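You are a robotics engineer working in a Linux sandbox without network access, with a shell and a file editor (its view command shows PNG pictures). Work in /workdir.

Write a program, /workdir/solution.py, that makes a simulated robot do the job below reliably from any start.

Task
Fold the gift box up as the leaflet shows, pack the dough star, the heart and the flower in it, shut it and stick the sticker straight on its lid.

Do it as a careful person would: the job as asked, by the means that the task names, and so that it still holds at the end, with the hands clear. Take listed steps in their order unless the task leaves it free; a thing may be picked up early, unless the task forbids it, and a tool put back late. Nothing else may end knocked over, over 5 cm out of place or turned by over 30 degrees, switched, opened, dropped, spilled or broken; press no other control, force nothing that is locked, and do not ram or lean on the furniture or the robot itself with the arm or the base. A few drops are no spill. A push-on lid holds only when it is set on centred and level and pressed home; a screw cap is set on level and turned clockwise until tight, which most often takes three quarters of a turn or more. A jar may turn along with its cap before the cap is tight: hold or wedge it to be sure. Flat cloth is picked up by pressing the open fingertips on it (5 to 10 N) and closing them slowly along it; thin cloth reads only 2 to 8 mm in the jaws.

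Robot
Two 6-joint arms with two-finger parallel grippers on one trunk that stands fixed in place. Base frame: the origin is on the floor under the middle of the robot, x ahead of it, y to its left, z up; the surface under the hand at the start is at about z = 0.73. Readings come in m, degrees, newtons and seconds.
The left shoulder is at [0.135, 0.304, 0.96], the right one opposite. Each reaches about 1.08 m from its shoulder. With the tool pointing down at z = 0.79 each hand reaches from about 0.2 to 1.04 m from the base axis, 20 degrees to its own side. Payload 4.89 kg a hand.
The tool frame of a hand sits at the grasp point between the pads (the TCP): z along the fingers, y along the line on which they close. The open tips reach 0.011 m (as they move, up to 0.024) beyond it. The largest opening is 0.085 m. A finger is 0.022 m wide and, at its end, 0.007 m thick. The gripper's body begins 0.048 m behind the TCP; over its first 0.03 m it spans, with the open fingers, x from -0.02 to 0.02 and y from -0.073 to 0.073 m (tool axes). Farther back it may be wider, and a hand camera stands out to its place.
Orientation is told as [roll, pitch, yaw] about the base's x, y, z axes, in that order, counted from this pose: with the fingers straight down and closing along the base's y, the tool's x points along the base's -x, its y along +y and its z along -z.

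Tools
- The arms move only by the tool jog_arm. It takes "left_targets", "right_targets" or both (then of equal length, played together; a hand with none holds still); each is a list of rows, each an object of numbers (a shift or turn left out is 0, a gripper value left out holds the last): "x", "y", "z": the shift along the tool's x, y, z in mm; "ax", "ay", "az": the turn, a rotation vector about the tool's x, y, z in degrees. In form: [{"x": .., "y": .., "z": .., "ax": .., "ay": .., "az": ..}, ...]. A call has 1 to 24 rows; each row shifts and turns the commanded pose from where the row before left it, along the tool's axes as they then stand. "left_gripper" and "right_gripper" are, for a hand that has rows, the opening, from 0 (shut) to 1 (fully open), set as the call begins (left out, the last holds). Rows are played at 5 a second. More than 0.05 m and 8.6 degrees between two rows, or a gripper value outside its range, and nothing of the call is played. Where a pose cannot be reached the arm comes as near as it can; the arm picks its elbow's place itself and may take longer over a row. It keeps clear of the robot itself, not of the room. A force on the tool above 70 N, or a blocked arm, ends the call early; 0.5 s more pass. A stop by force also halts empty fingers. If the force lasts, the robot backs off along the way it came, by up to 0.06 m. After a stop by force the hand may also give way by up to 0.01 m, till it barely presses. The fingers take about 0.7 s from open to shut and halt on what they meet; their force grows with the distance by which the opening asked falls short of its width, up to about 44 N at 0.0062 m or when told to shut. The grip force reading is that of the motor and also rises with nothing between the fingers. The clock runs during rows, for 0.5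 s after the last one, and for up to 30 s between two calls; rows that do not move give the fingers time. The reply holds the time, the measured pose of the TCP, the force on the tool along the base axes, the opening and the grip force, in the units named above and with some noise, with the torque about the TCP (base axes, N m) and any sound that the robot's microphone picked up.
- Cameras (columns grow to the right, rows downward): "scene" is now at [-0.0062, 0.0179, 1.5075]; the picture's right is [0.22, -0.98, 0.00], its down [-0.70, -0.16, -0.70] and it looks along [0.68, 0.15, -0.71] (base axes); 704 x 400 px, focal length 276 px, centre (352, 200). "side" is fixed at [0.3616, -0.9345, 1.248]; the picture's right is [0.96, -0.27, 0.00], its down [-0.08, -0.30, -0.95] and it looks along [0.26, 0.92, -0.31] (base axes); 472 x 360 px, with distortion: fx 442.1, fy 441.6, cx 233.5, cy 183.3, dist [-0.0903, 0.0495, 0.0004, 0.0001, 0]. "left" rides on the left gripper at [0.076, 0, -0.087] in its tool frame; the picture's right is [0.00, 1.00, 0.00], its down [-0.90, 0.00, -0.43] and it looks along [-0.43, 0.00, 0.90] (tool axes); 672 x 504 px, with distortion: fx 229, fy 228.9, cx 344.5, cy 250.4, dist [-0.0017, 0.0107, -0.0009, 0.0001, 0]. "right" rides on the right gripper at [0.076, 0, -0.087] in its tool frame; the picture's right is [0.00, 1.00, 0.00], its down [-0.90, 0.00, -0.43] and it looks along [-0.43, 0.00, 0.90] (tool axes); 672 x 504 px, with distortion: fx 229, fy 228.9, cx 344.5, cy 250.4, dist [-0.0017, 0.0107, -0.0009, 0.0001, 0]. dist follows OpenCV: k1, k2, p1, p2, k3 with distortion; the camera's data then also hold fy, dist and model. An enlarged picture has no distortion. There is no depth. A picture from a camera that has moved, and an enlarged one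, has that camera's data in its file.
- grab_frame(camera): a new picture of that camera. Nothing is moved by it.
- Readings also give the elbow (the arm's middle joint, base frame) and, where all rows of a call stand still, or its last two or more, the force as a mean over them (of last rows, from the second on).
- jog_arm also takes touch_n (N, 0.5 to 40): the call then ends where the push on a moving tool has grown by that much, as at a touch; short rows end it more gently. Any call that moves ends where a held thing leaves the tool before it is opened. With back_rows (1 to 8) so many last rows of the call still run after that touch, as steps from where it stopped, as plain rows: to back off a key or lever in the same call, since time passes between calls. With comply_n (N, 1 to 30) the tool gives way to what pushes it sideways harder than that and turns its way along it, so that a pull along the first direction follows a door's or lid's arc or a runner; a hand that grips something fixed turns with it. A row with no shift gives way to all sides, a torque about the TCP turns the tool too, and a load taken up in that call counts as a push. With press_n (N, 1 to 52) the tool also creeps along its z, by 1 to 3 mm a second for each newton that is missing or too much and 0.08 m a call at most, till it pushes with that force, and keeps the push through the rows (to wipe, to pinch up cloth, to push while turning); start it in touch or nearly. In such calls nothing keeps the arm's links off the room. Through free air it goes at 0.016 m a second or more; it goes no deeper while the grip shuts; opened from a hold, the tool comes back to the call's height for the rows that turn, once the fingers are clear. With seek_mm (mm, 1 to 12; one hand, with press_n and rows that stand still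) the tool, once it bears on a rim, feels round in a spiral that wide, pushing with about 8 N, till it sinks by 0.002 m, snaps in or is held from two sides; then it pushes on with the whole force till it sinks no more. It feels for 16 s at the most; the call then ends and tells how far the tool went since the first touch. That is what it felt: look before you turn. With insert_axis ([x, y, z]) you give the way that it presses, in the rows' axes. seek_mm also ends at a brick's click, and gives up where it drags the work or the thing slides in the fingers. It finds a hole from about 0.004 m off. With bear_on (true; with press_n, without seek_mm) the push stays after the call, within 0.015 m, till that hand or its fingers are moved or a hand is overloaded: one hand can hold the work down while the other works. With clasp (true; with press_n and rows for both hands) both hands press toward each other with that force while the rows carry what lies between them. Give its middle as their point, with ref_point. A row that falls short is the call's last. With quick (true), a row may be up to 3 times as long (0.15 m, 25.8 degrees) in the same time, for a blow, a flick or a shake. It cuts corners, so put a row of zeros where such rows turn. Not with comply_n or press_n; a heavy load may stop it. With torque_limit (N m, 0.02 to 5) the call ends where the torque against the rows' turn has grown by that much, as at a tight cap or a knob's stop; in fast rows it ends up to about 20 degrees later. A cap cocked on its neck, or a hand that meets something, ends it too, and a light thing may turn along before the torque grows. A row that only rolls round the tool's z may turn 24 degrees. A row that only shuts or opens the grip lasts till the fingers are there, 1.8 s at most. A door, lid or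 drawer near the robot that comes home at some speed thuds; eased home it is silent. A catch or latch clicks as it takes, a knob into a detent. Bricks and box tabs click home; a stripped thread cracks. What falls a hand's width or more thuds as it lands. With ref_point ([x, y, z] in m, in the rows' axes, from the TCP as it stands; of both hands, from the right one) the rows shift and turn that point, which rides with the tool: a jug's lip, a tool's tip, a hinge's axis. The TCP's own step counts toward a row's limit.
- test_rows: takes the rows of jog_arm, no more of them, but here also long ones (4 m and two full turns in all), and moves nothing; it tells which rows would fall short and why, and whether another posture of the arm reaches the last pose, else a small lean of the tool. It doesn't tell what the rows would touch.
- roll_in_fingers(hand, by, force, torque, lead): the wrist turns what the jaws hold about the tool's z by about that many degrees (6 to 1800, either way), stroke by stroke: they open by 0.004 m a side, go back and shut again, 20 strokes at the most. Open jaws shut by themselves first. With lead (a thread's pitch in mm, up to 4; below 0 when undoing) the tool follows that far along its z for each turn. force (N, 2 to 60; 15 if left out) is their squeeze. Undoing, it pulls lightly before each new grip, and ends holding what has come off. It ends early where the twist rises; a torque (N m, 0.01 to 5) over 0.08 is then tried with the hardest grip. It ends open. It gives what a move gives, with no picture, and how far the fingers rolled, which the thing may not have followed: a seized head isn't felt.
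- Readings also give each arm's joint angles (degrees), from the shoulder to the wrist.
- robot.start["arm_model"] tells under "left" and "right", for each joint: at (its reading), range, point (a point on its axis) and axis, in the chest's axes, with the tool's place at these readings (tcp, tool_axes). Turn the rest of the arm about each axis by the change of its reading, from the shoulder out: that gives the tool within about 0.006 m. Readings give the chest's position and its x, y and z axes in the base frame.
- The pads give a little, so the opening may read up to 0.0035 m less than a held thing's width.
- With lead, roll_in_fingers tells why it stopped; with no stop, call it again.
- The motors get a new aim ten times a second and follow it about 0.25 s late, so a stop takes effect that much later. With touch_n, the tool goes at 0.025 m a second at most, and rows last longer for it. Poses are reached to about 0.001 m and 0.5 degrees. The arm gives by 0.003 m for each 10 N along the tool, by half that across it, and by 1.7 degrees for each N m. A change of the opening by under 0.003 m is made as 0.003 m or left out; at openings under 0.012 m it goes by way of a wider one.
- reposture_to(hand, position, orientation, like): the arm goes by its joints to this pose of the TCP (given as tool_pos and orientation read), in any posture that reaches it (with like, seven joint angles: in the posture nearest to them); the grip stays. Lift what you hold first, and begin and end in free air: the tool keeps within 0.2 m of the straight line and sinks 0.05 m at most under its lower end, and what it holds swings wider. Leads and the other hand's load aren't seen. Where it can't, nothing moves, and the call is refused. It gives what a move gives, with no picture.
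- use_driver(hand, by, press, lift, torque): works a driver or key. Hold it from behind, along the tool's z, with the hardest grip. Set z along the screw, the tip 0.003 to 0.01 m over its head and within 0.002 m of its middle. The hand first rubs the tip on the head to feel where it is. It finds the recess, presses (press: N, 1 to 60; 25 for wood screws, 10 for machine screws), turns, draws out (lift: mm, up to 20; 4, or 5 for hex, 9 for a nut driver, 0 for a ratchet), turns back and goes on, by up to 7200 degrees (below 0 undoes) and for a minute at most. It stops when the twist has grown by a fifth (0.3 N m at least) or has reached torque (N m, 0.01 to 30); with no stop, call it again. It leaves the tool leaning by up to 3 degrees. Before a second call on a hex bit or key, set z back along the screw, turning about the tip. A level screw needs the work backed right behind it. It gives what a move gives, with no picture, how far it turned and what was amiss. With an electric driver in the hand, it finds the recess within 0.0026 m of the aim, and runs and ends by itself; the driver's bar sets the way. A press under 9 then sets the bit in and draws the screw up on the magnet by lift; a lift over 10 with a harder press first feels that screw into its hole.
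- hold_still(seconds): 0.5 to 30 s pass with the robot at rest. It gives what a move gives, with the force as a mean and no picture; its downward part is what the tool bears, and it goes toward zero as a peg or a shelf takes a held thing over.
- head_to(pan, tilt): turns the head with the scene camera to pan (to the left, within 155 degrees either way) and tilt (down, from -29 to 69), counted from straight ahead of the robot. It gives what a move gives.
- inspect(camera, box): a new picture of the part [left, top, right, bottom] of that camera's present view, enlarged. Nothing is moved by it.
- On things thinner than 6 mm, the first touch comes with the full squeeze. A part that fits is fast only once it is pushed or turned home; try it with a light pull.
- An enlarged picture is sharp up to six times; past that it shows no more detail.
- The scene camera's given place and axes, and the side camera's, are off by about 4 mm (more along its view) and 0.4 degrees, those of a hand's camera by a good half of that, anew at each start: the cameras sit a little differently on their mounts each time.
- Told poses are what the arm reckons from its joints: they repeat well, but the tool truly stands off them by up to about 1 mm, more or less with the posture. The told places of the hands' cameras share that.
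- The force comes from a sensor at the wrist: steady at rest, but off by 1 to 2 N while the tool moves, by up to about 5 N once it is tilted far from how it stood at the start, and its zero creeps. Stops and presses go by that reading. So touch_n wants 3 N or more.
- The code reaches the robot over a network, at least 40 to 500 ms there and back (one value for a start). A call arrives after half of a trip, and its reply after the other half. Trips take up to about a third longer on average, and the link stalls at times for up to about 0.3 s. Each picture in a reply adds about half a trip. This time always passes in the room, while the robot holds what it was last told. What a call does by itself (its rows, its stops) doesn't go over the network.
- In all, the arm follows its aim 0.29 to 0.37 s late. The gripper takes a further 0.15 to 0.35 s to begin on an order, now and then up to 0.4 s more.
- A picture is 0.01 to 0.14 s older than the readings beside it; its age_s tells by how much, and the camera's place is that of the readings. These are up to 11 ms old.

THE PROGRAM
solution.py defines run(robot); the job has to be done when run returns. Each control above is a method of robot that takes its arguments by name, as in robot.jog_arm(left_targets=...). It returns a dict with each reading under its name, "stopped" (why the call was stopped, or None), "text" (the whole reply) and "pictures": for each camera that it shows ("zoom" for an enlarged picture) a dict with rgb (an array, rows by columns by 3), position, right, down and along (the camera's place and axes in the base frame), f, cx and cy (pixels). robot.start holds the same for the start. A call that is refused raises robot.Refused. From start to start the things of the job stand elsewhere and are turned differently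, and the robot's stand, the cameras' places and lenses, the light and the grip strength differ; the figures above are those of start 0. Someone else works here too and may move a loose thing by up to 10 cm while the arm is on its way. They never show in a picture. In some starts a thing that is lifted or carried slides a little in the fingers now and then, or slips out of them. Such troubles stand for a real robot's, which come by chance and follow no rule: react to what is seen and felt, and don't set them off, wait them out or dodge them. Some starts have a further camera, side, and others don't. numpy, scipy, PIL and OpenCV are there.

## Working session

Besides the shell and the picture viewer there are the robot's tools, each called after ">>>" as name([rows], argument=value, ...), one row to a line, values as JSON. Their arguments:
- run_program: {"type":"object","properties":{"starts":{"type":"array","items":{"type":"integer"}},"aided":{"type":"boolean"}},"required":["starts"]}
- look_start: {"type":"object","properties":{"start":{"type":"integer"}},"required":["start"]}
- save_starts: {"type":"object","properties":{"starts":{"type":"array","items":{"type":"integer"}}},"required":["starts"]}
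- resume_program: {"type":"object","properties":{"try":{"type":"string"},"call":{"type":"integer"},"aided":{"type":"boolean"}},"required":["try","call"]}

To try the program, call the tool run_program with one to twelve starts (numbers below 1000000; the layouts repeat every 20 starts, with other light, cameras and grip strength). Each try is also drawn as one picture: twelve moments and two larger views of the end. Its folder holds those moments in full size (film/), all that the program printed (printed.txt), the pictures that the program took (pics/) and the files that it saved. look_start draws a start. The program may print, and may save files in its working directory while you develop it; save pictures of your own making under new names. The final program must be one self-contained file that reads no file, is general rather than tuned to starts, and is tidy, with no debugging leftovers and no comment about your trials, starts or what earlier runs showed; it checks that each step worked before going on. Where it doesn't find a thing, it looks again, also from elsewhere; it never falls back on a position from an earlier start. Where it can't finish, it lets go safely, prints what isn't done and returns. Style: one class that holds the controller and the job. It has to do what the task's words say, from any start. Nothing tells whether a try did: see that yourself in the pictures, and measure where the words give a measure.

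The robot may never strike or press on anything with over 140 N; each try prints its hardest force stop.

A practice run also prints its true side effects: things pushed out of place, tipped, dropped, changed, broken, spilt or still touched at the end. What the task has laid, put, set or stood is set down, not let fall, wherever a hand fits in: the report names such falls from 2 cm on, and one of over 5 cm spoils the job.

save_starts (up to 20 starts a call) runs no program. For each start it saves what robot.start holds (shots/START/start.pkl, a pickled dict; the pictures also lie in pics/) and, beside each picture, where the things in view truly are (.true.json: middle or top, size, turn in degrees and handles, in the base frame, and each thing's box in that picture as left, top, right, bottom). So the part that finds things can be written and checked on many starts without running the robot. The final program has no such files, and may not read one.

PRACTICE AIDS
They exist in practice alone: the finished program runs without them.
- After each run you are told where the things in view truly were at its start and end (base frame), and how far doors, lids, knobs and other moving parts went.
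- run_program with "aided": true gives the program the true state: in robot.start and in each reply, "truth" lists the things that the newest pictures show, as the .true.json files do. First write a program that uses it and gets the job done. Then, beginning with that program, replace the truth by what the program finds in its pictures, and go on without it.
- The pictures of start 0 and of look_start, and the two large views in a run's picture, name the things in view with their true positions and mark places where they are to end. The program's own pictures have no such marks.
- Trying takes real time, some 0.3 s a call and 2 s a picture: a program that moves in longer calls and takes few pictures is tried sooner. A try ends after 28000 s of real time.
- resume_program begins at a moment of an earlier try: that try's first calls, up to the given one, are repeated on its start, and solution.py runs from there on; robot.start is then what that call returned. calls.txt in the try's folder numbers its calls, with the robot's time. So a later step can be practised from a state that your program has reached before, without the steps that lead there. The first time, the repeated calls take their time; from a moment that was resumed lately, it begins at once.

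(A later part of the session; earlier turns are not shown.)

>>> run_program(starts=[32,23,27,37,20,29], aided=true)

```text
start 32: the program ran to its end; ended at 106 s after 42 calls; force stops 1, the hardest at 70 N; side effects: home box right front ear is still touched; home box back is still touched; home box right side is still touched; picture: runs/066_start32/film.png
truly, at the start (base frame, m): gift box middle [0.632, -0.092, 0.731], turned 54.0 degrees; dough star middle [0.821, 0.26, 0.739], turned 106.0 degrees; gift box inside top [0.628, -0.09, 0.733], turned 54.0 degrees; heart middle [0.667, 0.266, 0.739], turned -159.0 degrees; flower middle [0.598, 0.192, 0.739], turned 103.0 degrees; sticker middle [0.622, -0.387, 0.805], turned -59.0 degrees; sticker feeder middle [0.673, -0.356, 0.767], turned -59.0 degrees; gift box left front ear middle [0.633, -0.229, 0.731], turned to -0.0 degrees (shut 90.0, open 0.0); gift box left inner wall middle [0.526, -0.235, 0.731], turned to 0.0 degrees (shut 90.0, open 0.0); gift box left wall top middle [0.544, -0.21, 0.731], turned to 0.0 degrees (shut 90.0, open 0.0); gift box left outer wall middle [0.563, -0.185, 0.731], turned to -0.0 degrees (shut 90.0, open 0.0); gift box front wall middle [0.699, -0.142, 0.731], turned to 0.0 degrees (shut 90.0, open 0.0); gift box left back ear middle [0.5, -0.131, 0.731], turned to 0.0 degrees (shut 90.0, open 0.0); black round brick middle [0.567, -0.487, 0.742], turned -92.0 degrees; yellow two-by-four brick middle [0.643, -0.515, 0.742], turned -92.0 degrees; yellow two-by-two brick middle [0.705, -0.496, 0.742], turned 94.0 degrees
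truly, at the end (base frame, m): gift box middle [0.543, -0.06, 0.731], turned -73.0 degrees; dough star middle [0.821, 0.26, 0.739], turned 106.0 degrees; gift box inside top [0.547, -0.059, 0.733], turned -73.0 degrees; heart middle [0.667, 0.266, 0.739], turned -159.0 degrees; flower middle [0.598, 0.192, 0.739], turned 103.0 degrees; sticker middle [0.622, -0.387, 0.805], turned -59.0 degrees; gift box right front ear middle [0.495, -0.189, 0.731], turned to -0.0 degrees (shut 90.0, open 0.0); gift box left back ear middle [0.591, 0.068, 0.732], turned to 0.5 degrees (shut 90.0, open 0.0); gift box back wall middle [0.624, -0.036, 0.731], turned to -0.0 degrees (shut 90.0, open 0.0); gift box right outer wall middle [0.576, -0.172, 0.731], turned to -0.0 degrees (shut 90.0, open 0.0); gift box right wall top middle [0.585, -0.201, 0.732], turned to 0.7 degrees (shut 90.0, open 0.0); gift box left lid wing middle [0.676, 0.08, 0.732], turned to 0.6 degrees (shut 90.0, open 0.0); gift box left outer wall middle [0.51, 0.051, 0.732], turned to 0.0 degrees (shut 90.0, open 0.0); gift box front wall middle [0.463, -0.084, 0.732], turned to 0.0 degrees (shut 90.0, open 0.0); gift box right inner wall middle [0.594, -0.23, 0.732], turned to 0.0 degrees (shut 90.0, open 0.0); gift box lid middle [0.703, -0.013, 0.731], turned to 0.0 degrees (shut 90.0, open 0.0)
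truly, parts that move: gift box left front ear turns from 90 (shut) to 0 (open) degrees: -0 at the start, -0 to 0.5 on the way, 0.5 at the end; gift box left inner wall turns from 90 (shut) to 0 (open) degrees: 0 at the start, 0 to 0 on the way, -0 at the end; gift box left wall top turns from 90 (shut) to 0 (open) degrees: 0 at the start, 0 to 0 on the way, -0 at the end; gift box left outer wall turns from 90 (shut) to 0 (open) degrees: -0 at the start, -0 to 0.1 on the way, 0 at the end; gift box front wall turns from 90 (shut) to 0 (open) degrees: 0 at the start, 0 to 0.1 on the way, 0 at the end; gift box left back ear turns from 90 (shut) to 0 (open) degrees: 0 at the start, 0 to 0.5 on the way, 0.5 at the end; gift box lid turns from 90 (shut) to 0 (open) degrees: -0 at the start, -0 to 0.1 on the way, 0 at the end; gift box tuck flap turns from 90 (shut) to 0 (open) degrees: -0 at the start, -0 to 0.4 on the way, 0.4 at the end

start 23: the program ran to its end; ended at 660 s after 304 calls; force stops 0; side effects: none; picture: runs/066_start23/film.png
truly, at the start (base frame, m): gift box middle [0.649, 0.024, 0.731], turned -80.0 degrees; dough star middle [0.665, 0.351, 0.739], turned -47.0 degrees; gift box inside top [0.653, 0.024, 0.733], turned -80.0 degrees; heart middle [0.76, 0.276, 0.739], turned -90.0 degrees; flower middle [0.918, 0.359, 0.739], turned -170.0 degrees; sticker middle [0.847, -0.273, 0.805], turned -109.0 degrees; gift box right front ear middle [0.585, -0.098, 0.731], turned to -0.0 degrees (shut 90.0, open 0.0); leg piece middle [0.629, 0.499, 0.735], turned 25.0 degrees; gift box right outer wall middle [0.668, -0.091, 0.731], turned to -0.0 degrees (shut 90.0, open 0.0); gift box right wall top middle [0.673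, -0.121, 0.731], turned to 0.0 degrees (shut 90.0, open 0.0); gift box front wall middle [0.566, 0.01, 0.731], turned to 0.0 degrees (shut 90.0, open 0.0); gift box right inner wall middle [0.678, -0.151, 0.731], turned to 0.0 degrees (shut 90.0, open 0.0); gift box left inner wall middle [0.619, 0.199, 0.731], turned to 0.0 degrees (shut 90.0, open 0.0); dough bead middle [0.71, 0.485, 0.748], turned 90.0 degrees; gift box left wall top middle [0.624, 0.169, 0.731], turned to 0.0 degrees (shut 90.0, open 0.0); dough bead middle [0.63, 0.6, 0.748], turned 90.0 degrees
truly, at the end (base frame, m): gift box middle [0.59, 0.032, 0.731], turned -88.0 degrees; dough star middle [0.617, 0.082, 0.742], turned -73.0 degrees; gift box inside top [0.594, 0.032, 0.733], turned -88.0 degrees; heart middle [0.569, 0.038, 0.742], turned -86.0 degrees; flower middle [0.615, 0.014, 0.742], turned -177.0 degrees; sticker middle [0.589, 0.012, 0.786], turned -88.0 degrees; gift box right wall top middle [0.593, -0.053, 0.787], turned to 81.7 degrees (shut 90.0, open 0.0); gift box left wall top middle [0.586, 0.117, 0.787], turned to 82.0 degrees (shut 90.0, open 0.0); gift box right outer wall middle [0.593, -0.057, 0.759], turned to 89.5 degrees (shut 90.0, open 0.0); gift box right front ear middle [0.561, -0.054, 0.758], turned to 89.5 degrees (shut 90.0, open 0.0); gift box left front ear middle [0.554, 0.116, 0.758], turned to 89.5 degrees (shut 90.0, open 0.0); gift box left outer wall middle [0.586, 0.12, 0.759], turned to 89.5 degrees (shut 90.0, open 0.0); gift box right inner wall middle [0.593, -0.05, 0.76], turned to 97.5 degrees (shut 90.0, open 0.0); gift box right lid wing middle [0.593, -0.046, 0.764], turned to 88.9 degrees (shut 90.0, open 0.0); gift box left inner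 wall middle [0.586, 0.113, 0.76], turned to 97.2 degrees (shut 90.0, open 0.0); gift box left lid wing middle [0.587, 0.109, 0.764], turned to 88.9 degrees (shut 90.0, open 0.0)
truly, parts that move: gift box right front ear turns from 90 (shut) to 0 (open) degrees: -0 at the start, -7.4 to 164.2 on the way, 89.5 at the end; gift box right outer wall turns from 90 (shut) to 0 (open) degrees: -0 at the start, -0.2 to 90.5 on the way, 89.5 at the end; gift box right wall top turns from 90 (shut) to 0 (open) degrees: 0 at the start, -0.2 to 99.2 on the way, 81.7 at the end; gift box front wall turns from 90 (shut) to 0 (open) degrees: 0 at the start, 0 to 138.3 on the way, 89.5 at the end; gift box right inner wall turns from 90 (shut) to 0 (open) degrees: 0 at the start, 0 to 108.6 on the way, 97.5 at the end; gift box left inner wall turns from 90 (shut) to 0 (open) degrees: 0 at the start, 0 to 108.2 on the way, 97.2 at the end; gift box left wall top turns from 90 (shut) to 0 (open) degrees: 0 at the start, -0.1 to 99.2 on the way, 82 at the end; gift box left outer wall turns from 90 (shut) to 0 (open) degrees: -0 at the start, -0 to 90.5 on the way, 89.5 at the end

start 27: the program ran to its end; ended at 683 s after 310 calls; force stops 0; side effects: none; picture: runs/066_start27/film.png
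truly, at the start (base frame, m): gift box middle [0.681, 0.041, 0.731], turned -98.0 degrees; dough star middle [0.819, 0.344, 0.739], turned -135.0 degrees; gift box inside top [0.685, 0.04, 0.733], turned -98.0 degrees; heart middle [0.912, 0.335, 0.739], turned 67.0 degrees; flower middle [0.868, 0.193, 0.739], turned 107.0 degrees; sticker middle [0.702, -0.306, 0.805], turned -99.0 degrees; gift box right inner wall middle [0.656, -0.135, 0.731], turned to 0.0 degrees (shut 90.0, open 0.0); gift box right wall top middle [0.66, -0.105, 0.731], turned to 0.0 degrees (shut 90.0, open 0.0); gift box right outer wall middle [0.665, -0.074, 0.731], turned to -0.0 degrees (shut 90.0, open 0.0); leg piece middle [0.679, 0.499, 0.735], turned 25.0 degrees; gift box right front ear middle [0.584, -0.056, 0.731], turned to -0.0 degrees (shut 90.0, open 0.0); dough bead middle [0.76, 0.485, 0.748], turned 90.0 degrees; gift box left inner wall middle [0.707, 0.216, 0.731], turned to 0.0 degrees (shut 90.0, open 0.0); gift box right back ear middle [0.747, -0.08, 0.731], turned to 0.0 degrees (shut 90.0, open 0.0); gift box left wall top middle [0.702, 0.186, 0.731], turned to 0.0 degrees (shut 90.0, open 0.0); gift box left front ear middle [0.615, 0.161, 0.731], turned to -0.0 degrees (shut 90.0, open 0.0)
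truly, at the end (base frame, m): gift box middle [0.638, 0.027, 0.731], turned -93.0 degrees; dough star middle [0.667, 0.071, 0.742], turned -163.0 degrees; gift box inside top [0.642, 0.027, 0.733], turned -93.0 degrees; heart middle [0.62, 0.035, 0.742], turned 84.0 degrees; flower middle [0.659, 0.006, 0.742], turned 117.0 degrees; sticker middle [0.637, 0.011, 0.786], turned -94.0 degrees; gift box right wall top middle [0.634, -0.058, 0.787], turned to 82.4 degrees (shut 90.0, open 0.0); gift box left wall top middle [0.643, 0.112, 0.787], turned to 82.7 degrees (shut 90.0, open 0.0); gift box right outer wall middle [0.633, -0.061, 0.759], turned to 89.5 degrees (shut 90.0, open 0.0); gift box right front ear middle [0.602, -0.056, 0.758], turned to 89.5 degrees (shut 90.0, open 0.0); gift box left front ear middle [0.611, 0.114, 0.758], turned to 89.5 degrees (shut 90.0, open 0.0); gift box left outer wall middle [0.643, 0.116, 0.759], turned to 89.5 degrees (shut 90.0, open 0.0); gift box right inner wall middle [0.634, -0.054, 0.76], turned to 96.8 degrees (shut 90.0, open 0.0); gift box right lid wing middle [0.634, -0.05, 0.764], turned to 88.9 degrees (shut 90.0, open 0.0); gift box left inner wall middle [0.643, 0.109, 0.76], turned to 96.5 degrees (shut 90.0, open 0.0); gift box left lid wing middle [0.643, 0.105, 0.764], turned to 89.2 degrees (shut 90.0, open 0.0)
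truly, parts that move: gift box right inner wall turns from 90 (shut) to 0 (open) degrees: 0 at the start, 0 to 107 on the way, 96.8 at the end; gift box right wall top turns from 90 (shut) to 0 (open) degrees: 0 at the start, -0.1 to 98.8 on the way, 82.4 at the end; gift box right outer wall turns from 90 (shut) to 0 (open) degrees: -0 at the start, -0.2 to 90.5 on the way, 89.5 at the end; gift box right front ear turns from 90 (shut) to 0 (open) degrees: -0 at the start, -5 to 159.6 on the way, 89.5 at the end; gift box left inner wall turns from 90 (shut) to 0 (open) degrees: 0 at the start, 0 to 109.1 on the way, 96.5 at the end; gift box right back ear turns from 90 (shut) to 0 (open) degrees: 0 at the start, -27.8 to 164.3 on the way, 89.5 at the end; gift box left wall top turns from 90 (shut) to 0 (open) degrees: 0 at the start, -0.1 to 98.7 on the way, 82.7 at the end; gift box left front ear turns from 90 (shut) to 0 (open) degrees: -0 at the start, -5 to 165.5 on the way, 89.5 at the end

start 37: the program ran to its end; ended at 708 s after 305 calls; force stops 0; side effects: none; picture: runs/066_start37/film.png
truly, at the start (base frame, m): gift box middle [0.585, 0.07, 0.731], turned -99.0 degrees; dough star middle [0.654, 0.348, 0.739], turned 0.0 degrees; gift box inside top [0.589, 0.07, 0.733], turned -99.0 degrees; heart middle [0.786, 0.366, 0.739], turned -122.0 degrees; flower middle [0.787, 0.215, 0.739], turned -129.0 degrees; sticker middle [0.6, -0.253, 0.805], turned -117.0 degrees; gift box right inner wall middle [0.556, -0.105, 0.731], turned to 0.0 degrees (shut 90.0, open 0.0); gift box right wall top middle [0.561, -0.075, 0.731], turned to 0.0 degrees (shut 90.0, open 0.0); gift box right outer wall middle [0.566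, -0.044, 0.731], turned to -0.0 degrees (shut 90.0, open 0.0); gift box right back ear middle [0.648, -0.052, 0.731], turned to 0.0 degrees (shut 90.0, open 0.0); sticker feeder middle [0.653, -0.28, 0.767], turned -117.0 degrees; gift box left inner wall middle [0.614, 0.245, 0.731], turned to 0.0 degrees (shut 90.0, open 0.0); gift box left front ear middle [0.521, 0.192, 0.731], turned to -0.0 degrees (shut 90.0, open 0.0); gift box left wall top middle [0.609, 0.215, 0.731], turned to 0.0 degrees (shut 90.0, open 0.0); gift box right lid wing middle [0.734, -0.053, 0.731], turned to 0.0 degrees (shut 90.0, open 0.0); gift box right front ear middle [0.485, -0.024, 0.731], turned to -0.0 degrees (shut 90.0, open 0.0)
truly, at the end (base frame, m): gift box middle [0.53, 0.068, 0.731], turned -93.0 degrees; dough star middle [0.561, 0.117, 0.742], turned 0.0 degrees; gift box inside top [0.534, 0.068, 0.733], turned -93.0 degrees; heart middle [0.511, 0.076, 0.742], turned -96.0 degrees; flower middle [0.554, 0.048, 0.742], turned -120.0 degrees; sticker middle [0.527, 0.045, 0.786], turned -93.0 degrees; gift box right wall top middle [0.525, -0.017, 0.787], turned to 83.7 degrees (shut 90.0, open 0.0); gift box left wall top middle [0.535, 0.153, 0.787], turned to 83.7 degrees (shut 90.0, open 0.0); gift box right front ear middle [0.493, -0.015, 0.758], turned to 89.5 degrees (shut 90.0, open 0.0); gift box right outer wall middle [0.524, -0.02, 0.759], turned to 89.5 degrees (shut 90.0, open 0.0); gift box left outer wall middle [0.535, 0.156, 0.759], turned to 89.5 degrees (shut 90.0, open 0.0); gift box left front ear middle [0.503, 0.155, 0.758], turned to 89.5 degrees (shut 90.0, open 0.0); gift box right inner wall middle [0.525, -0.013, 0.76], turned to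 95.5 degrees (shut 90.0, open 0.0); gift box right lid wing middle [0.525, -0.009, 0.764], turned to 89.7 degrees (shut 90.0, open 0.0); gift box left inner wall middle [0.534, 0.149, 0.76], turned to 95.5 degrees (shut 90.0, open 0.0); gift box left lid wing middle [0.535, 0.145, 0.764], turned to 88.9 degrees (shut 90.0, open 0.0)
truly, parts that move: gift box right inner wall turns from 90 (shut) to 0 (open) degrees: 0 at the start, 0 to 111 on the way, 95.5 at the end; gift box right wall top turns from 90 (shut) to 0 (open) degrees: 0 at the start, -0.1 to 99.3 on the way, 83.7 at the end; gift box right outer wall turns from 90 (shut) to 0 (open) degrees: -0 at the start, -0.2 to 90.5 on the way, 89.5 at the end; gift box right back ear turns from 90 (shut) to 0 (open) degrees: 0 at the start, -27.8 to 161.6 on the way, 89.5 at the end; gift box left inner wall turns from 90 (shut) to 0 (open) degrees: 0 at the start, 0 to 110.4 on the way, 95.5 at the end; gift box left front ear turns from 90 (shut) to 0 (open) degrees: -0 at the start, -10.2 to 162.5 on the way, 89.5 at the end; gift box left wall top turns from 90 (shut) to 0 (open) degrees: 0 at the start, -0.3 to 98.1 on the way, 83.7 at the end; gift box right lid wing turns from 90 (shut) to 0 (open) degrees: 0 at the start, 0 to 161.8 on the way, 89.7 at the end

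start 20: the program ran to its end; ended at 737 s after 306 calls; force stops 0; side effects: none; picture: runs/066_start20/film.png
truly, at the start (base frame, m): gift box middle [0.629, 0.135, 0.731], turned -76.0 degrees; dough star middle [0.602, 0.493, 0.739], turned 108.0 degrees; gift box inside top [0.633, 0.136, 0.733], turned -76.0 degrees; heart middle [0.852, 0.459, 0.739], turned 79.0 degrees; flower middle [0.61, 0.393, 0.739], turned -91.0 degrees; sticker middle [0.746, -0.132, 0.805], turned -103.0 degrees; gift box right inner wall middle [0.672, -0.037, 0.731], turned to 0.0 degrees (shut 90.0, open 0.0); gift box right wall top middle [0.665, -0.007, 0.731], turned to 0.0 degrees (shut 90.0, open 0.0); gift box right front ear middle [0.575, 0.009, 0.731], turned to -0.0 degrees (shut 90.0, open 0.0); gift box right outer wall middle [0.657, 0.023, 0.731], turned to -0.0 degrees (shut 90.0, open 0.0); sticker feeder middle [0.804, -0.145, 0.767], turned -103.0 degrees; gift box right back ear middle [0.736, 0.049, 0.731], turned to 0.0 degrees (shut 90.0, open 0.0); gift box front wall middle [0.548, 0.115, 0.731], turned to 0.0 degrees (shut 90.0, open 0.0); black round brick middle [0.617, -0.337, 0.742], turned -92.0 degrees; gift box right lid wing middle [0.815, 0.082, 0.731], turned to 0.0 degrees (shut 90.0, open 0.0); gift box back wall middle [0.711, 0.156, 0.731], turned to -0.0 degrees (shut 90.0, open 0.0)
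truly, at the end (base frame, m): gift box middle [0.605, 0.103, 0.731], turned -90.0 degrees; dough star middle [0.631, 0.151, 0.742], turned 70.0 degrees; gift box inside top [0.609, 0.103, 0.733], turned -90.0 degrees; heart middle [0.588, 0.111, 0.742], turned 90.0 degrees; flower middle [0.627, 0.084, 0.742], turned -119.0 degrees; sticker middle [0.607, 0.084, 0.786], turned -90.0 degrees; gift box right wall top middle [0.605, 0.018, 0.787], turned to 84.4 degrees (shut 90.0, open 0.0); gift box left wall top middle [0.606, 0.188, 0.787], turned to 83.2 degrees (shut 90.0, open 0.0); gift box right outer wall middle [0.605, 0.014, 0.759], turned to 89.5 degrees (shut 90.0, open 0.0); gift box right front ear middle [0.573, 0.018, 0.758], turned to 89.5 degrees (shut 90.0, open 0.0); gift box left outer wall middle [0.606, 0.191, 0.759], turned to 89.5 degrees (shut 90.0, open 0.0); gift box left front ear middle [0.574, 0.188, 0.758], turned to 89.5 degrees (shut 90.0, open 0.0); gift box right inner wall middle [0.605, 0.021, 0.76], turned to 94.8 degrees (shut 90.0, open 0.0); gift box right lid wing middle [0.605, 0.025, 0.764], turned to 88.9 degrees (shut 90.0, open 0.0); gift box left inner wall middle [0.606, 0.184, 0.76], turned to 96.0 degrees (shut 90.0, open 0.0); gift box left lid wing middle [0.606, 0.18, 0.764], turned to 88.9 degrees (shut 90.0, open 0.0)
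truly, parts that move: gift box right inner wall turns from 90 (shut) to 0 (open) degrees: 0 at the start, 0 to 110.5 on the way, 94.8 at the end; gift box right wall top turns from 90 (shut) to 0 (open) degrees: 0 at the start, 0 to 99.1 on the way, 84.4 at the end; gift box right front ear turns from 90 (shut) to 0 (open) degrees: -0 at the start, -9.7 to 164.8 on the way, 89.5 at the end; gift box right outer wall turns from 90 (shut) to 0 (open) degrees: -0 at the start, -0.2 to 90.5 on the way, 89.5 at the end; gift box right back ear turns from 90 (shut) to 0 (open) degrees: 0 at the start, -27.8 to 162.3 on the way, 89.5 at the end; gift box front wall turns from 90 (shut) to 0 (open) degrees: 0 at the start, 0 to 139.4 on the way, 89.4 at the end; gift box right lid wing turns from 90 (shut) to 0 (open) degrees: 0 at the start, 0 to 158.7 on the way, 88.9 at the end; gift box back wall turns from 90 (shut) to 0 (open) degrees: -0 at the start, -0 to 147.9 on the way, 90.9 at the end

start 29: the program ran to its end; ended at 734 s after 301 calls; force stops 0; side effects: none; picture: runs/066_start29/film.png
truly, at the start (base frame, m): gift box middle [0.541, 0.111, 0.731], turned -95.0 degrees; dough star middle [0.575, 0.398, 0.739], turned 99.0 degrees; gift box inside top [0.545, 0.111, 0.733], turned -95.0 degrees; heart middle [0.864, 0.377, 0.739], turned -70.0 degrees; flower middle [0.674, 0.341, 0.739], turned 119.0 degrees; sticker middle [0.706, -0.189, 0.805], turned -124.0 degrees; gift box left inner wall middle [0.556, 0.287, 0.731], turned to 0.0 degrees (shut 90.0, open 0.0); gift box right back ear middle [0.613, -0.006, 0.731], turned to 0.0 degrees (shut 90.0, open 0.0); gift box left wall top middle [0.554, 0.257, 0.731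], turned to 0.0 degrees (shut 90.0, open 0.0); gift box right wall top middle [0.528, -0.035, 0.731], turned to 0.0 degrees (shut 90.0, open 0.0); gift box right outer wall middle [0.531, -0.005, 0.731], turned to -0.0 degrees (shut 90.0, open 0.0); gift box right inner wall middle [0.525, -0.066, 0.731], turned to 0.0 degrees (shut 90.0, open 0.0); gift box left front ear middle [0.468, 0.227, 0.731], turned to -0.0 degrees (shut 90.0, open 0.0); gift box left outer wall middle [0.551, 0.227, 0.731], turned to -0.0 degrees (shut 90.0, open 0.0); gift box right lid wing middle [0.699, 0.0, 0.731], turned to 0.0 degrees (shut 90.0, open 0.0); gift box back wall middle [0.625, 0.104, 0.731], turned to -0.0 degrees (shut 90.0, open 0.0)
truly, at the end (base frame, m): gift box middle [0.53, 0.104, 0.731], turned -90.0 degrees; dough star middle [0.555, 0.153, 0.742], turned 69.0 degrees; gift box inside top [0.534, 0.104, 0.733], turned -90.0 degrees; heart middle [0.508, 0.111, 0.742], turned -90.0 degrees; flower middle [0.554, 0.086, 0.742], turned 122.0 degrees; sticker middle [0.526, 0.087, 0.786], turned -90.0 degrees; gift box right wall top middle [0.53, 0.019, 0.787], turned to 80.8 degrees (shut 90.0, open 0.0); gift box left wall top middle [0.53, 0.189, 0.787], turned to 82.8 degrees (shut 90.0, open 0.0); gift box right outer wall middle [0.53, 0.016, 0.759], turned to 89.6 degrees (shut 90.0, open 0.0); gift box right front ear middle [0.498, 0.019, 0.758], turned to 89.5 degrees (shut 90.0, open 0.0); gift box left outer wall middle [0.53, 0.193, 0.759], turned to 89.5 degrees (shut 90.0, open 0.0); gift box left front ear middle [0.499, 0.189, 0.758], turned to 89.5 degrees (shut 90.0, open 0.0); gift box right inner wall middle [0.53, 0.023, 0.761], turned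 to 98.4 degrees (shut 90.0, open 0.0); gift box right lid wing middle [0.53, 0.027, 0.764], turned to 88.9 degrees (shut 90.0, open 0.0); gift box left inner wall middle [0.53, 0.186, 0.76], turned to 96.4 degrees (shut 90.0, open 0.0); gift box left lid wing middle [0.531, 0.182, 0.764], turned to 88.9 degrees (shut 90.0, open 0.0)
truly, parts that move: gift box left inner wall turns from 90 (shut) to 0 (open) degrees: 0 at the start, 0 to 108.7 on the way, 96.4 at the end; gift box right back ear turns from 90 (shut) to 0 (open) degrees: 0 at the start, -52.2 to 162.4 on the way, 89.5 at the end; gift box left wall top turns from 90 (shut) to 0 (open) degrees: 0 at the start, -0.1 to 99 on the way, 82.8 at the end; gift box right wall top turns from 90 (shut) to 0 (open) degrees: 0 at the start, -0.1 to 98.9 on the way, 80.8 at the end; gift box right outer wall turns from 90 (shut) to 0 (open) degrees: -0 at the start, -0.2 to 90.5 on the way, 89.6 at the end; gift box right inner wall turns from 90 (shut) to 0 (open) degrees: 0 at the start, 0 to 109.3 on the way, 98.4 at the end; gift box left front ear turns from 90 (shut) to 0 (open) degrees: -0 at the start, -8.7 to 164.3 on the way, 89.5 at the end; gift box left outer wall turns from 90 (shut) to 0 (open) degrees: -0 at the start, -0 to 90.5 on the way, 89.5 at the end
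```

```bash
cd /workdir; my/s | cut -c1-200
```

```text
== 066_start20
[20] end #306 t=736 err(1.7,-1.0,0.3)
== 066_start23
[20] end #304 t=660 err(0.2,1.7,-0.4)
== 066_start27
[20] end #310 t=683 err(0.8,0.2,-0.0)
== 066_start29
[20] end #301 t=734 err(1.6,1.8,-0.1)
== 066_start32
[0] #42 drag:718 L(-21.9,125.6,3.3) F(1.6,-0.6,2.4) o0.0 R(62.6,-60.5,5.0) F(-0.3,0.5,1.2) o8.1 stopped in row 10 (right hand): the force on the tool passed its limit at 70 N
[0] FAILED a hand was stopped (stopped in row 10 (right hand): the force on the tool passed its limit at 70 N (the readings are from after the stop); the commanded pose is no
[0] end #42 t=106 err(-0.4,28.4,-23.2)
== 066_start37
[20] end #305 t=708 err(1.6,2.0,0.3)
```

```bash
cd /workdir; cut -c1-250 runs/066_start32/log.txt; tail -5 runs/066_start32/calls.txt | cut -c1-300; sed -n '/^\[5\]/,/^\[7\]/p' runs/066_start29/log.txt | cut -c1-200
```

```text
[0] bring the blank to the table's edge #0 t=0 
  look q0.84 mv(-2.5,-0.9,0.0) err(5.0,-5.9,-0.0)  | 
  look q0.83 mv(0.1,-1.0,-0.1) err(6.5,-3.4,0.1)  | 
  look q0.82 mv(0.3,-2.0,0.7) err(7.4,-0.5,-0.7)  | 
  look q0.78 mv(-1.4,0.5,0.3) err(7.0,2.5,-0.3)  | 
  look q0.81 mv(2.4,1.1,1.2) err(5.9,4.7,-0.2)  | 
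  look q0.82 mv(3.8,-1.2,0.2) err(4.3,6.1,-0.2)  | 
   #42 drag:718 L(-21.9,125.6,3.3) F(1.6,-0.6,2.4) o0.0 R(62.6,-60.5,5.0) F(-0.3,0.5,1.2) o8.1 stopped in row 10 (right hand): the force on the tool passed its limit at 70 N (the readings are from after the stop); the commanded pose is now the m 
FAILED a hand was stopped (stopped in row 10 (right hand): the force on the tool passed its limit at 70 N (the readings are from after the stop); the commanded pose is now the measured one)
end #42 t=106 err(-0.4,28.4,-23.2)
38 93.9 s inspect
39 98.9 s jog_arm
40 101.0 s jog_arm
41 103.1 s jog_arm
42 105.9 s jog_arm
[5] fold the back wall #45 t=110 err(-0.7,1.2,-0.2)
   #59 leave_back_wall:837 R(124.6,-16.3,26.1) F(-0.5,0.3,0.8) o27.2 stopped in row 3 (right hand): the held thing left the tool; the commanded pose is now the measured one 
  look q0.82 mv(0.0,2.0,-0.4) err(-0.7,1.2,-0.7) back 94/93 Lbe -30/-52 Rbe -29/-28 | back=93 Lbe=-52 Rbe=-28
[6] fold the right ears #62 t=167 err(-0.7,1.2,-0.7)
  look q0.69 mv(-1.5,-1.1,0.7) err(0.7,0.3,-0.5) Rfe 98/96 Rbe 93/92 | front=90 back=83 Lbe=-28 Rfe=96 Rbe=92 Rwin=8
[7] fold the left ears #72 t=201 err(0.7,0.3,-0.5)
```

View /workdir/runs/066_start32/film/11_106s.png

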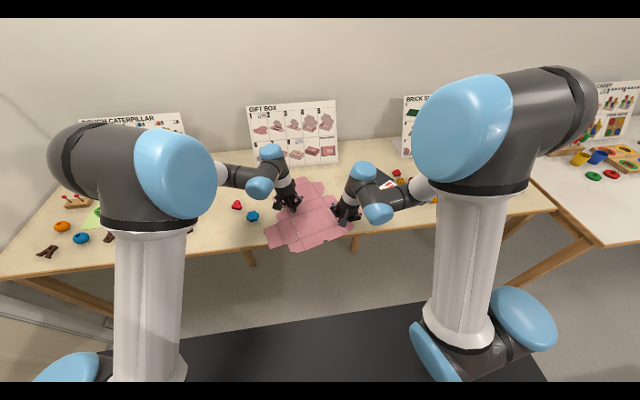

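```bash
cd /workdir; ls; ls my; cat my/mk; wc -l my/p*.py
```

```text
my
pics
runs
shots
solution.py
start0
a.png
b
b.png
dev.py
e1.py
e2.py
e3.py
ed.py
geo.py
kin.py
l
lib.py
m_left.png
m_right.png
m_scene.png
map.py
mk
mont.py
ortho.py
p1.py
p2.py
p3.py
p3b.py
p4.py
p5.py
p6.py
p7.py
p8.py
s
show.py
sol.py
st.py
t1.py
t2.py
v1.py
v10.py
v11.py
v12.py
v13.py
v14.py
v2.py
v3.py
v4.py
v5.py
v6.py
v7.py
v8.py
v9.py
x.py
x_drag.py
zz.py
#!/usr/bin/env python3
# mk [last=N] [from=RUN:STEP] [v=1,2]  -> dev solution.py ; mk final -> real one
import sys,os,glob,pickle,zlib,base64
os.chdir('/workdir'); a=dict(x.split('=') if '=' in x else (x,1) for x in sys.argv[1:])
src=''.join(open(f'my/{n}.py').read() for n in ('p1','p2','p3','p3b','p4','p5','p6','p7','p8') if os.path.exists(f'my/{n}.py'))
open('my/sol.py','w').write(src)
if 'final' not in a:
    st=''
    if 'from' in a:
        r,k=a['from'].split(':'); r,_,s=r.partition('_'); d=glob.glob(f'runs/{int(r):03d}_*{"start"+s if s else ""}')[0]; b=open(f'{d}/state{k}.pkl','rb').read()
        st=base64.b64encode(zlib.compress(b)).decode(); print('resume',os.path.basename(d),'call',pickle.loads(b)['calls'])
    src+=open('my/dev.py').read()+(open('my/x.py').read() if 'x' in a else '')+f"\nSTATE='{st}'\nLAST={a.get('last',99)}\nVERBOSE=[{a.get('v','')}]\n"
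compile(src,'s','exec'); open('solution.py','w').write(src)
import re,ast,builtins
S=open('my/sol.py').read(); G={}; exec(S,G)
bad={n for n in re.findall(r'self\.(\w+)',S) if not hasattr(G['GiftBoxJob'],n) and not re.search(rf'self\.{n}\b[^=\n(]* = ',S)}
t=ast.parse(S); bound={n.id for n in ast.walk(t) if isinstance(n,ast.Name) and isinstance(n.ctx,ast.Store)}|{n.arg for n in ast.walk(t) if isinstance(n,ast.arg)}|{n.name for n in ast.walk(t) if isinstance(n,(ast.FunctionDef,ast.ExceptHandler))}
bad|={n.id for n in ast.walk(t) if isinstance(n,ast.Name)}-bound-set(G)-set(dir(builtins))
un=[n for n in list(G)+list(vars(G['GiftBoxJob'])) if not n.startswith('__') and len(re.findall(rf'\b{n}\b',S))<2]
if bad or un: print('UNDEFINED',bad,'UNUSED',un)
  171 my/p1.py
  128 my/p2.py
  229 my/p3.py
  110 my/p3b.py
  123 my/p4.py
  245 my/p5.py
  156 my/p6.py
  155 my/p7.py
   58 my/p8.py
 1375 total
```

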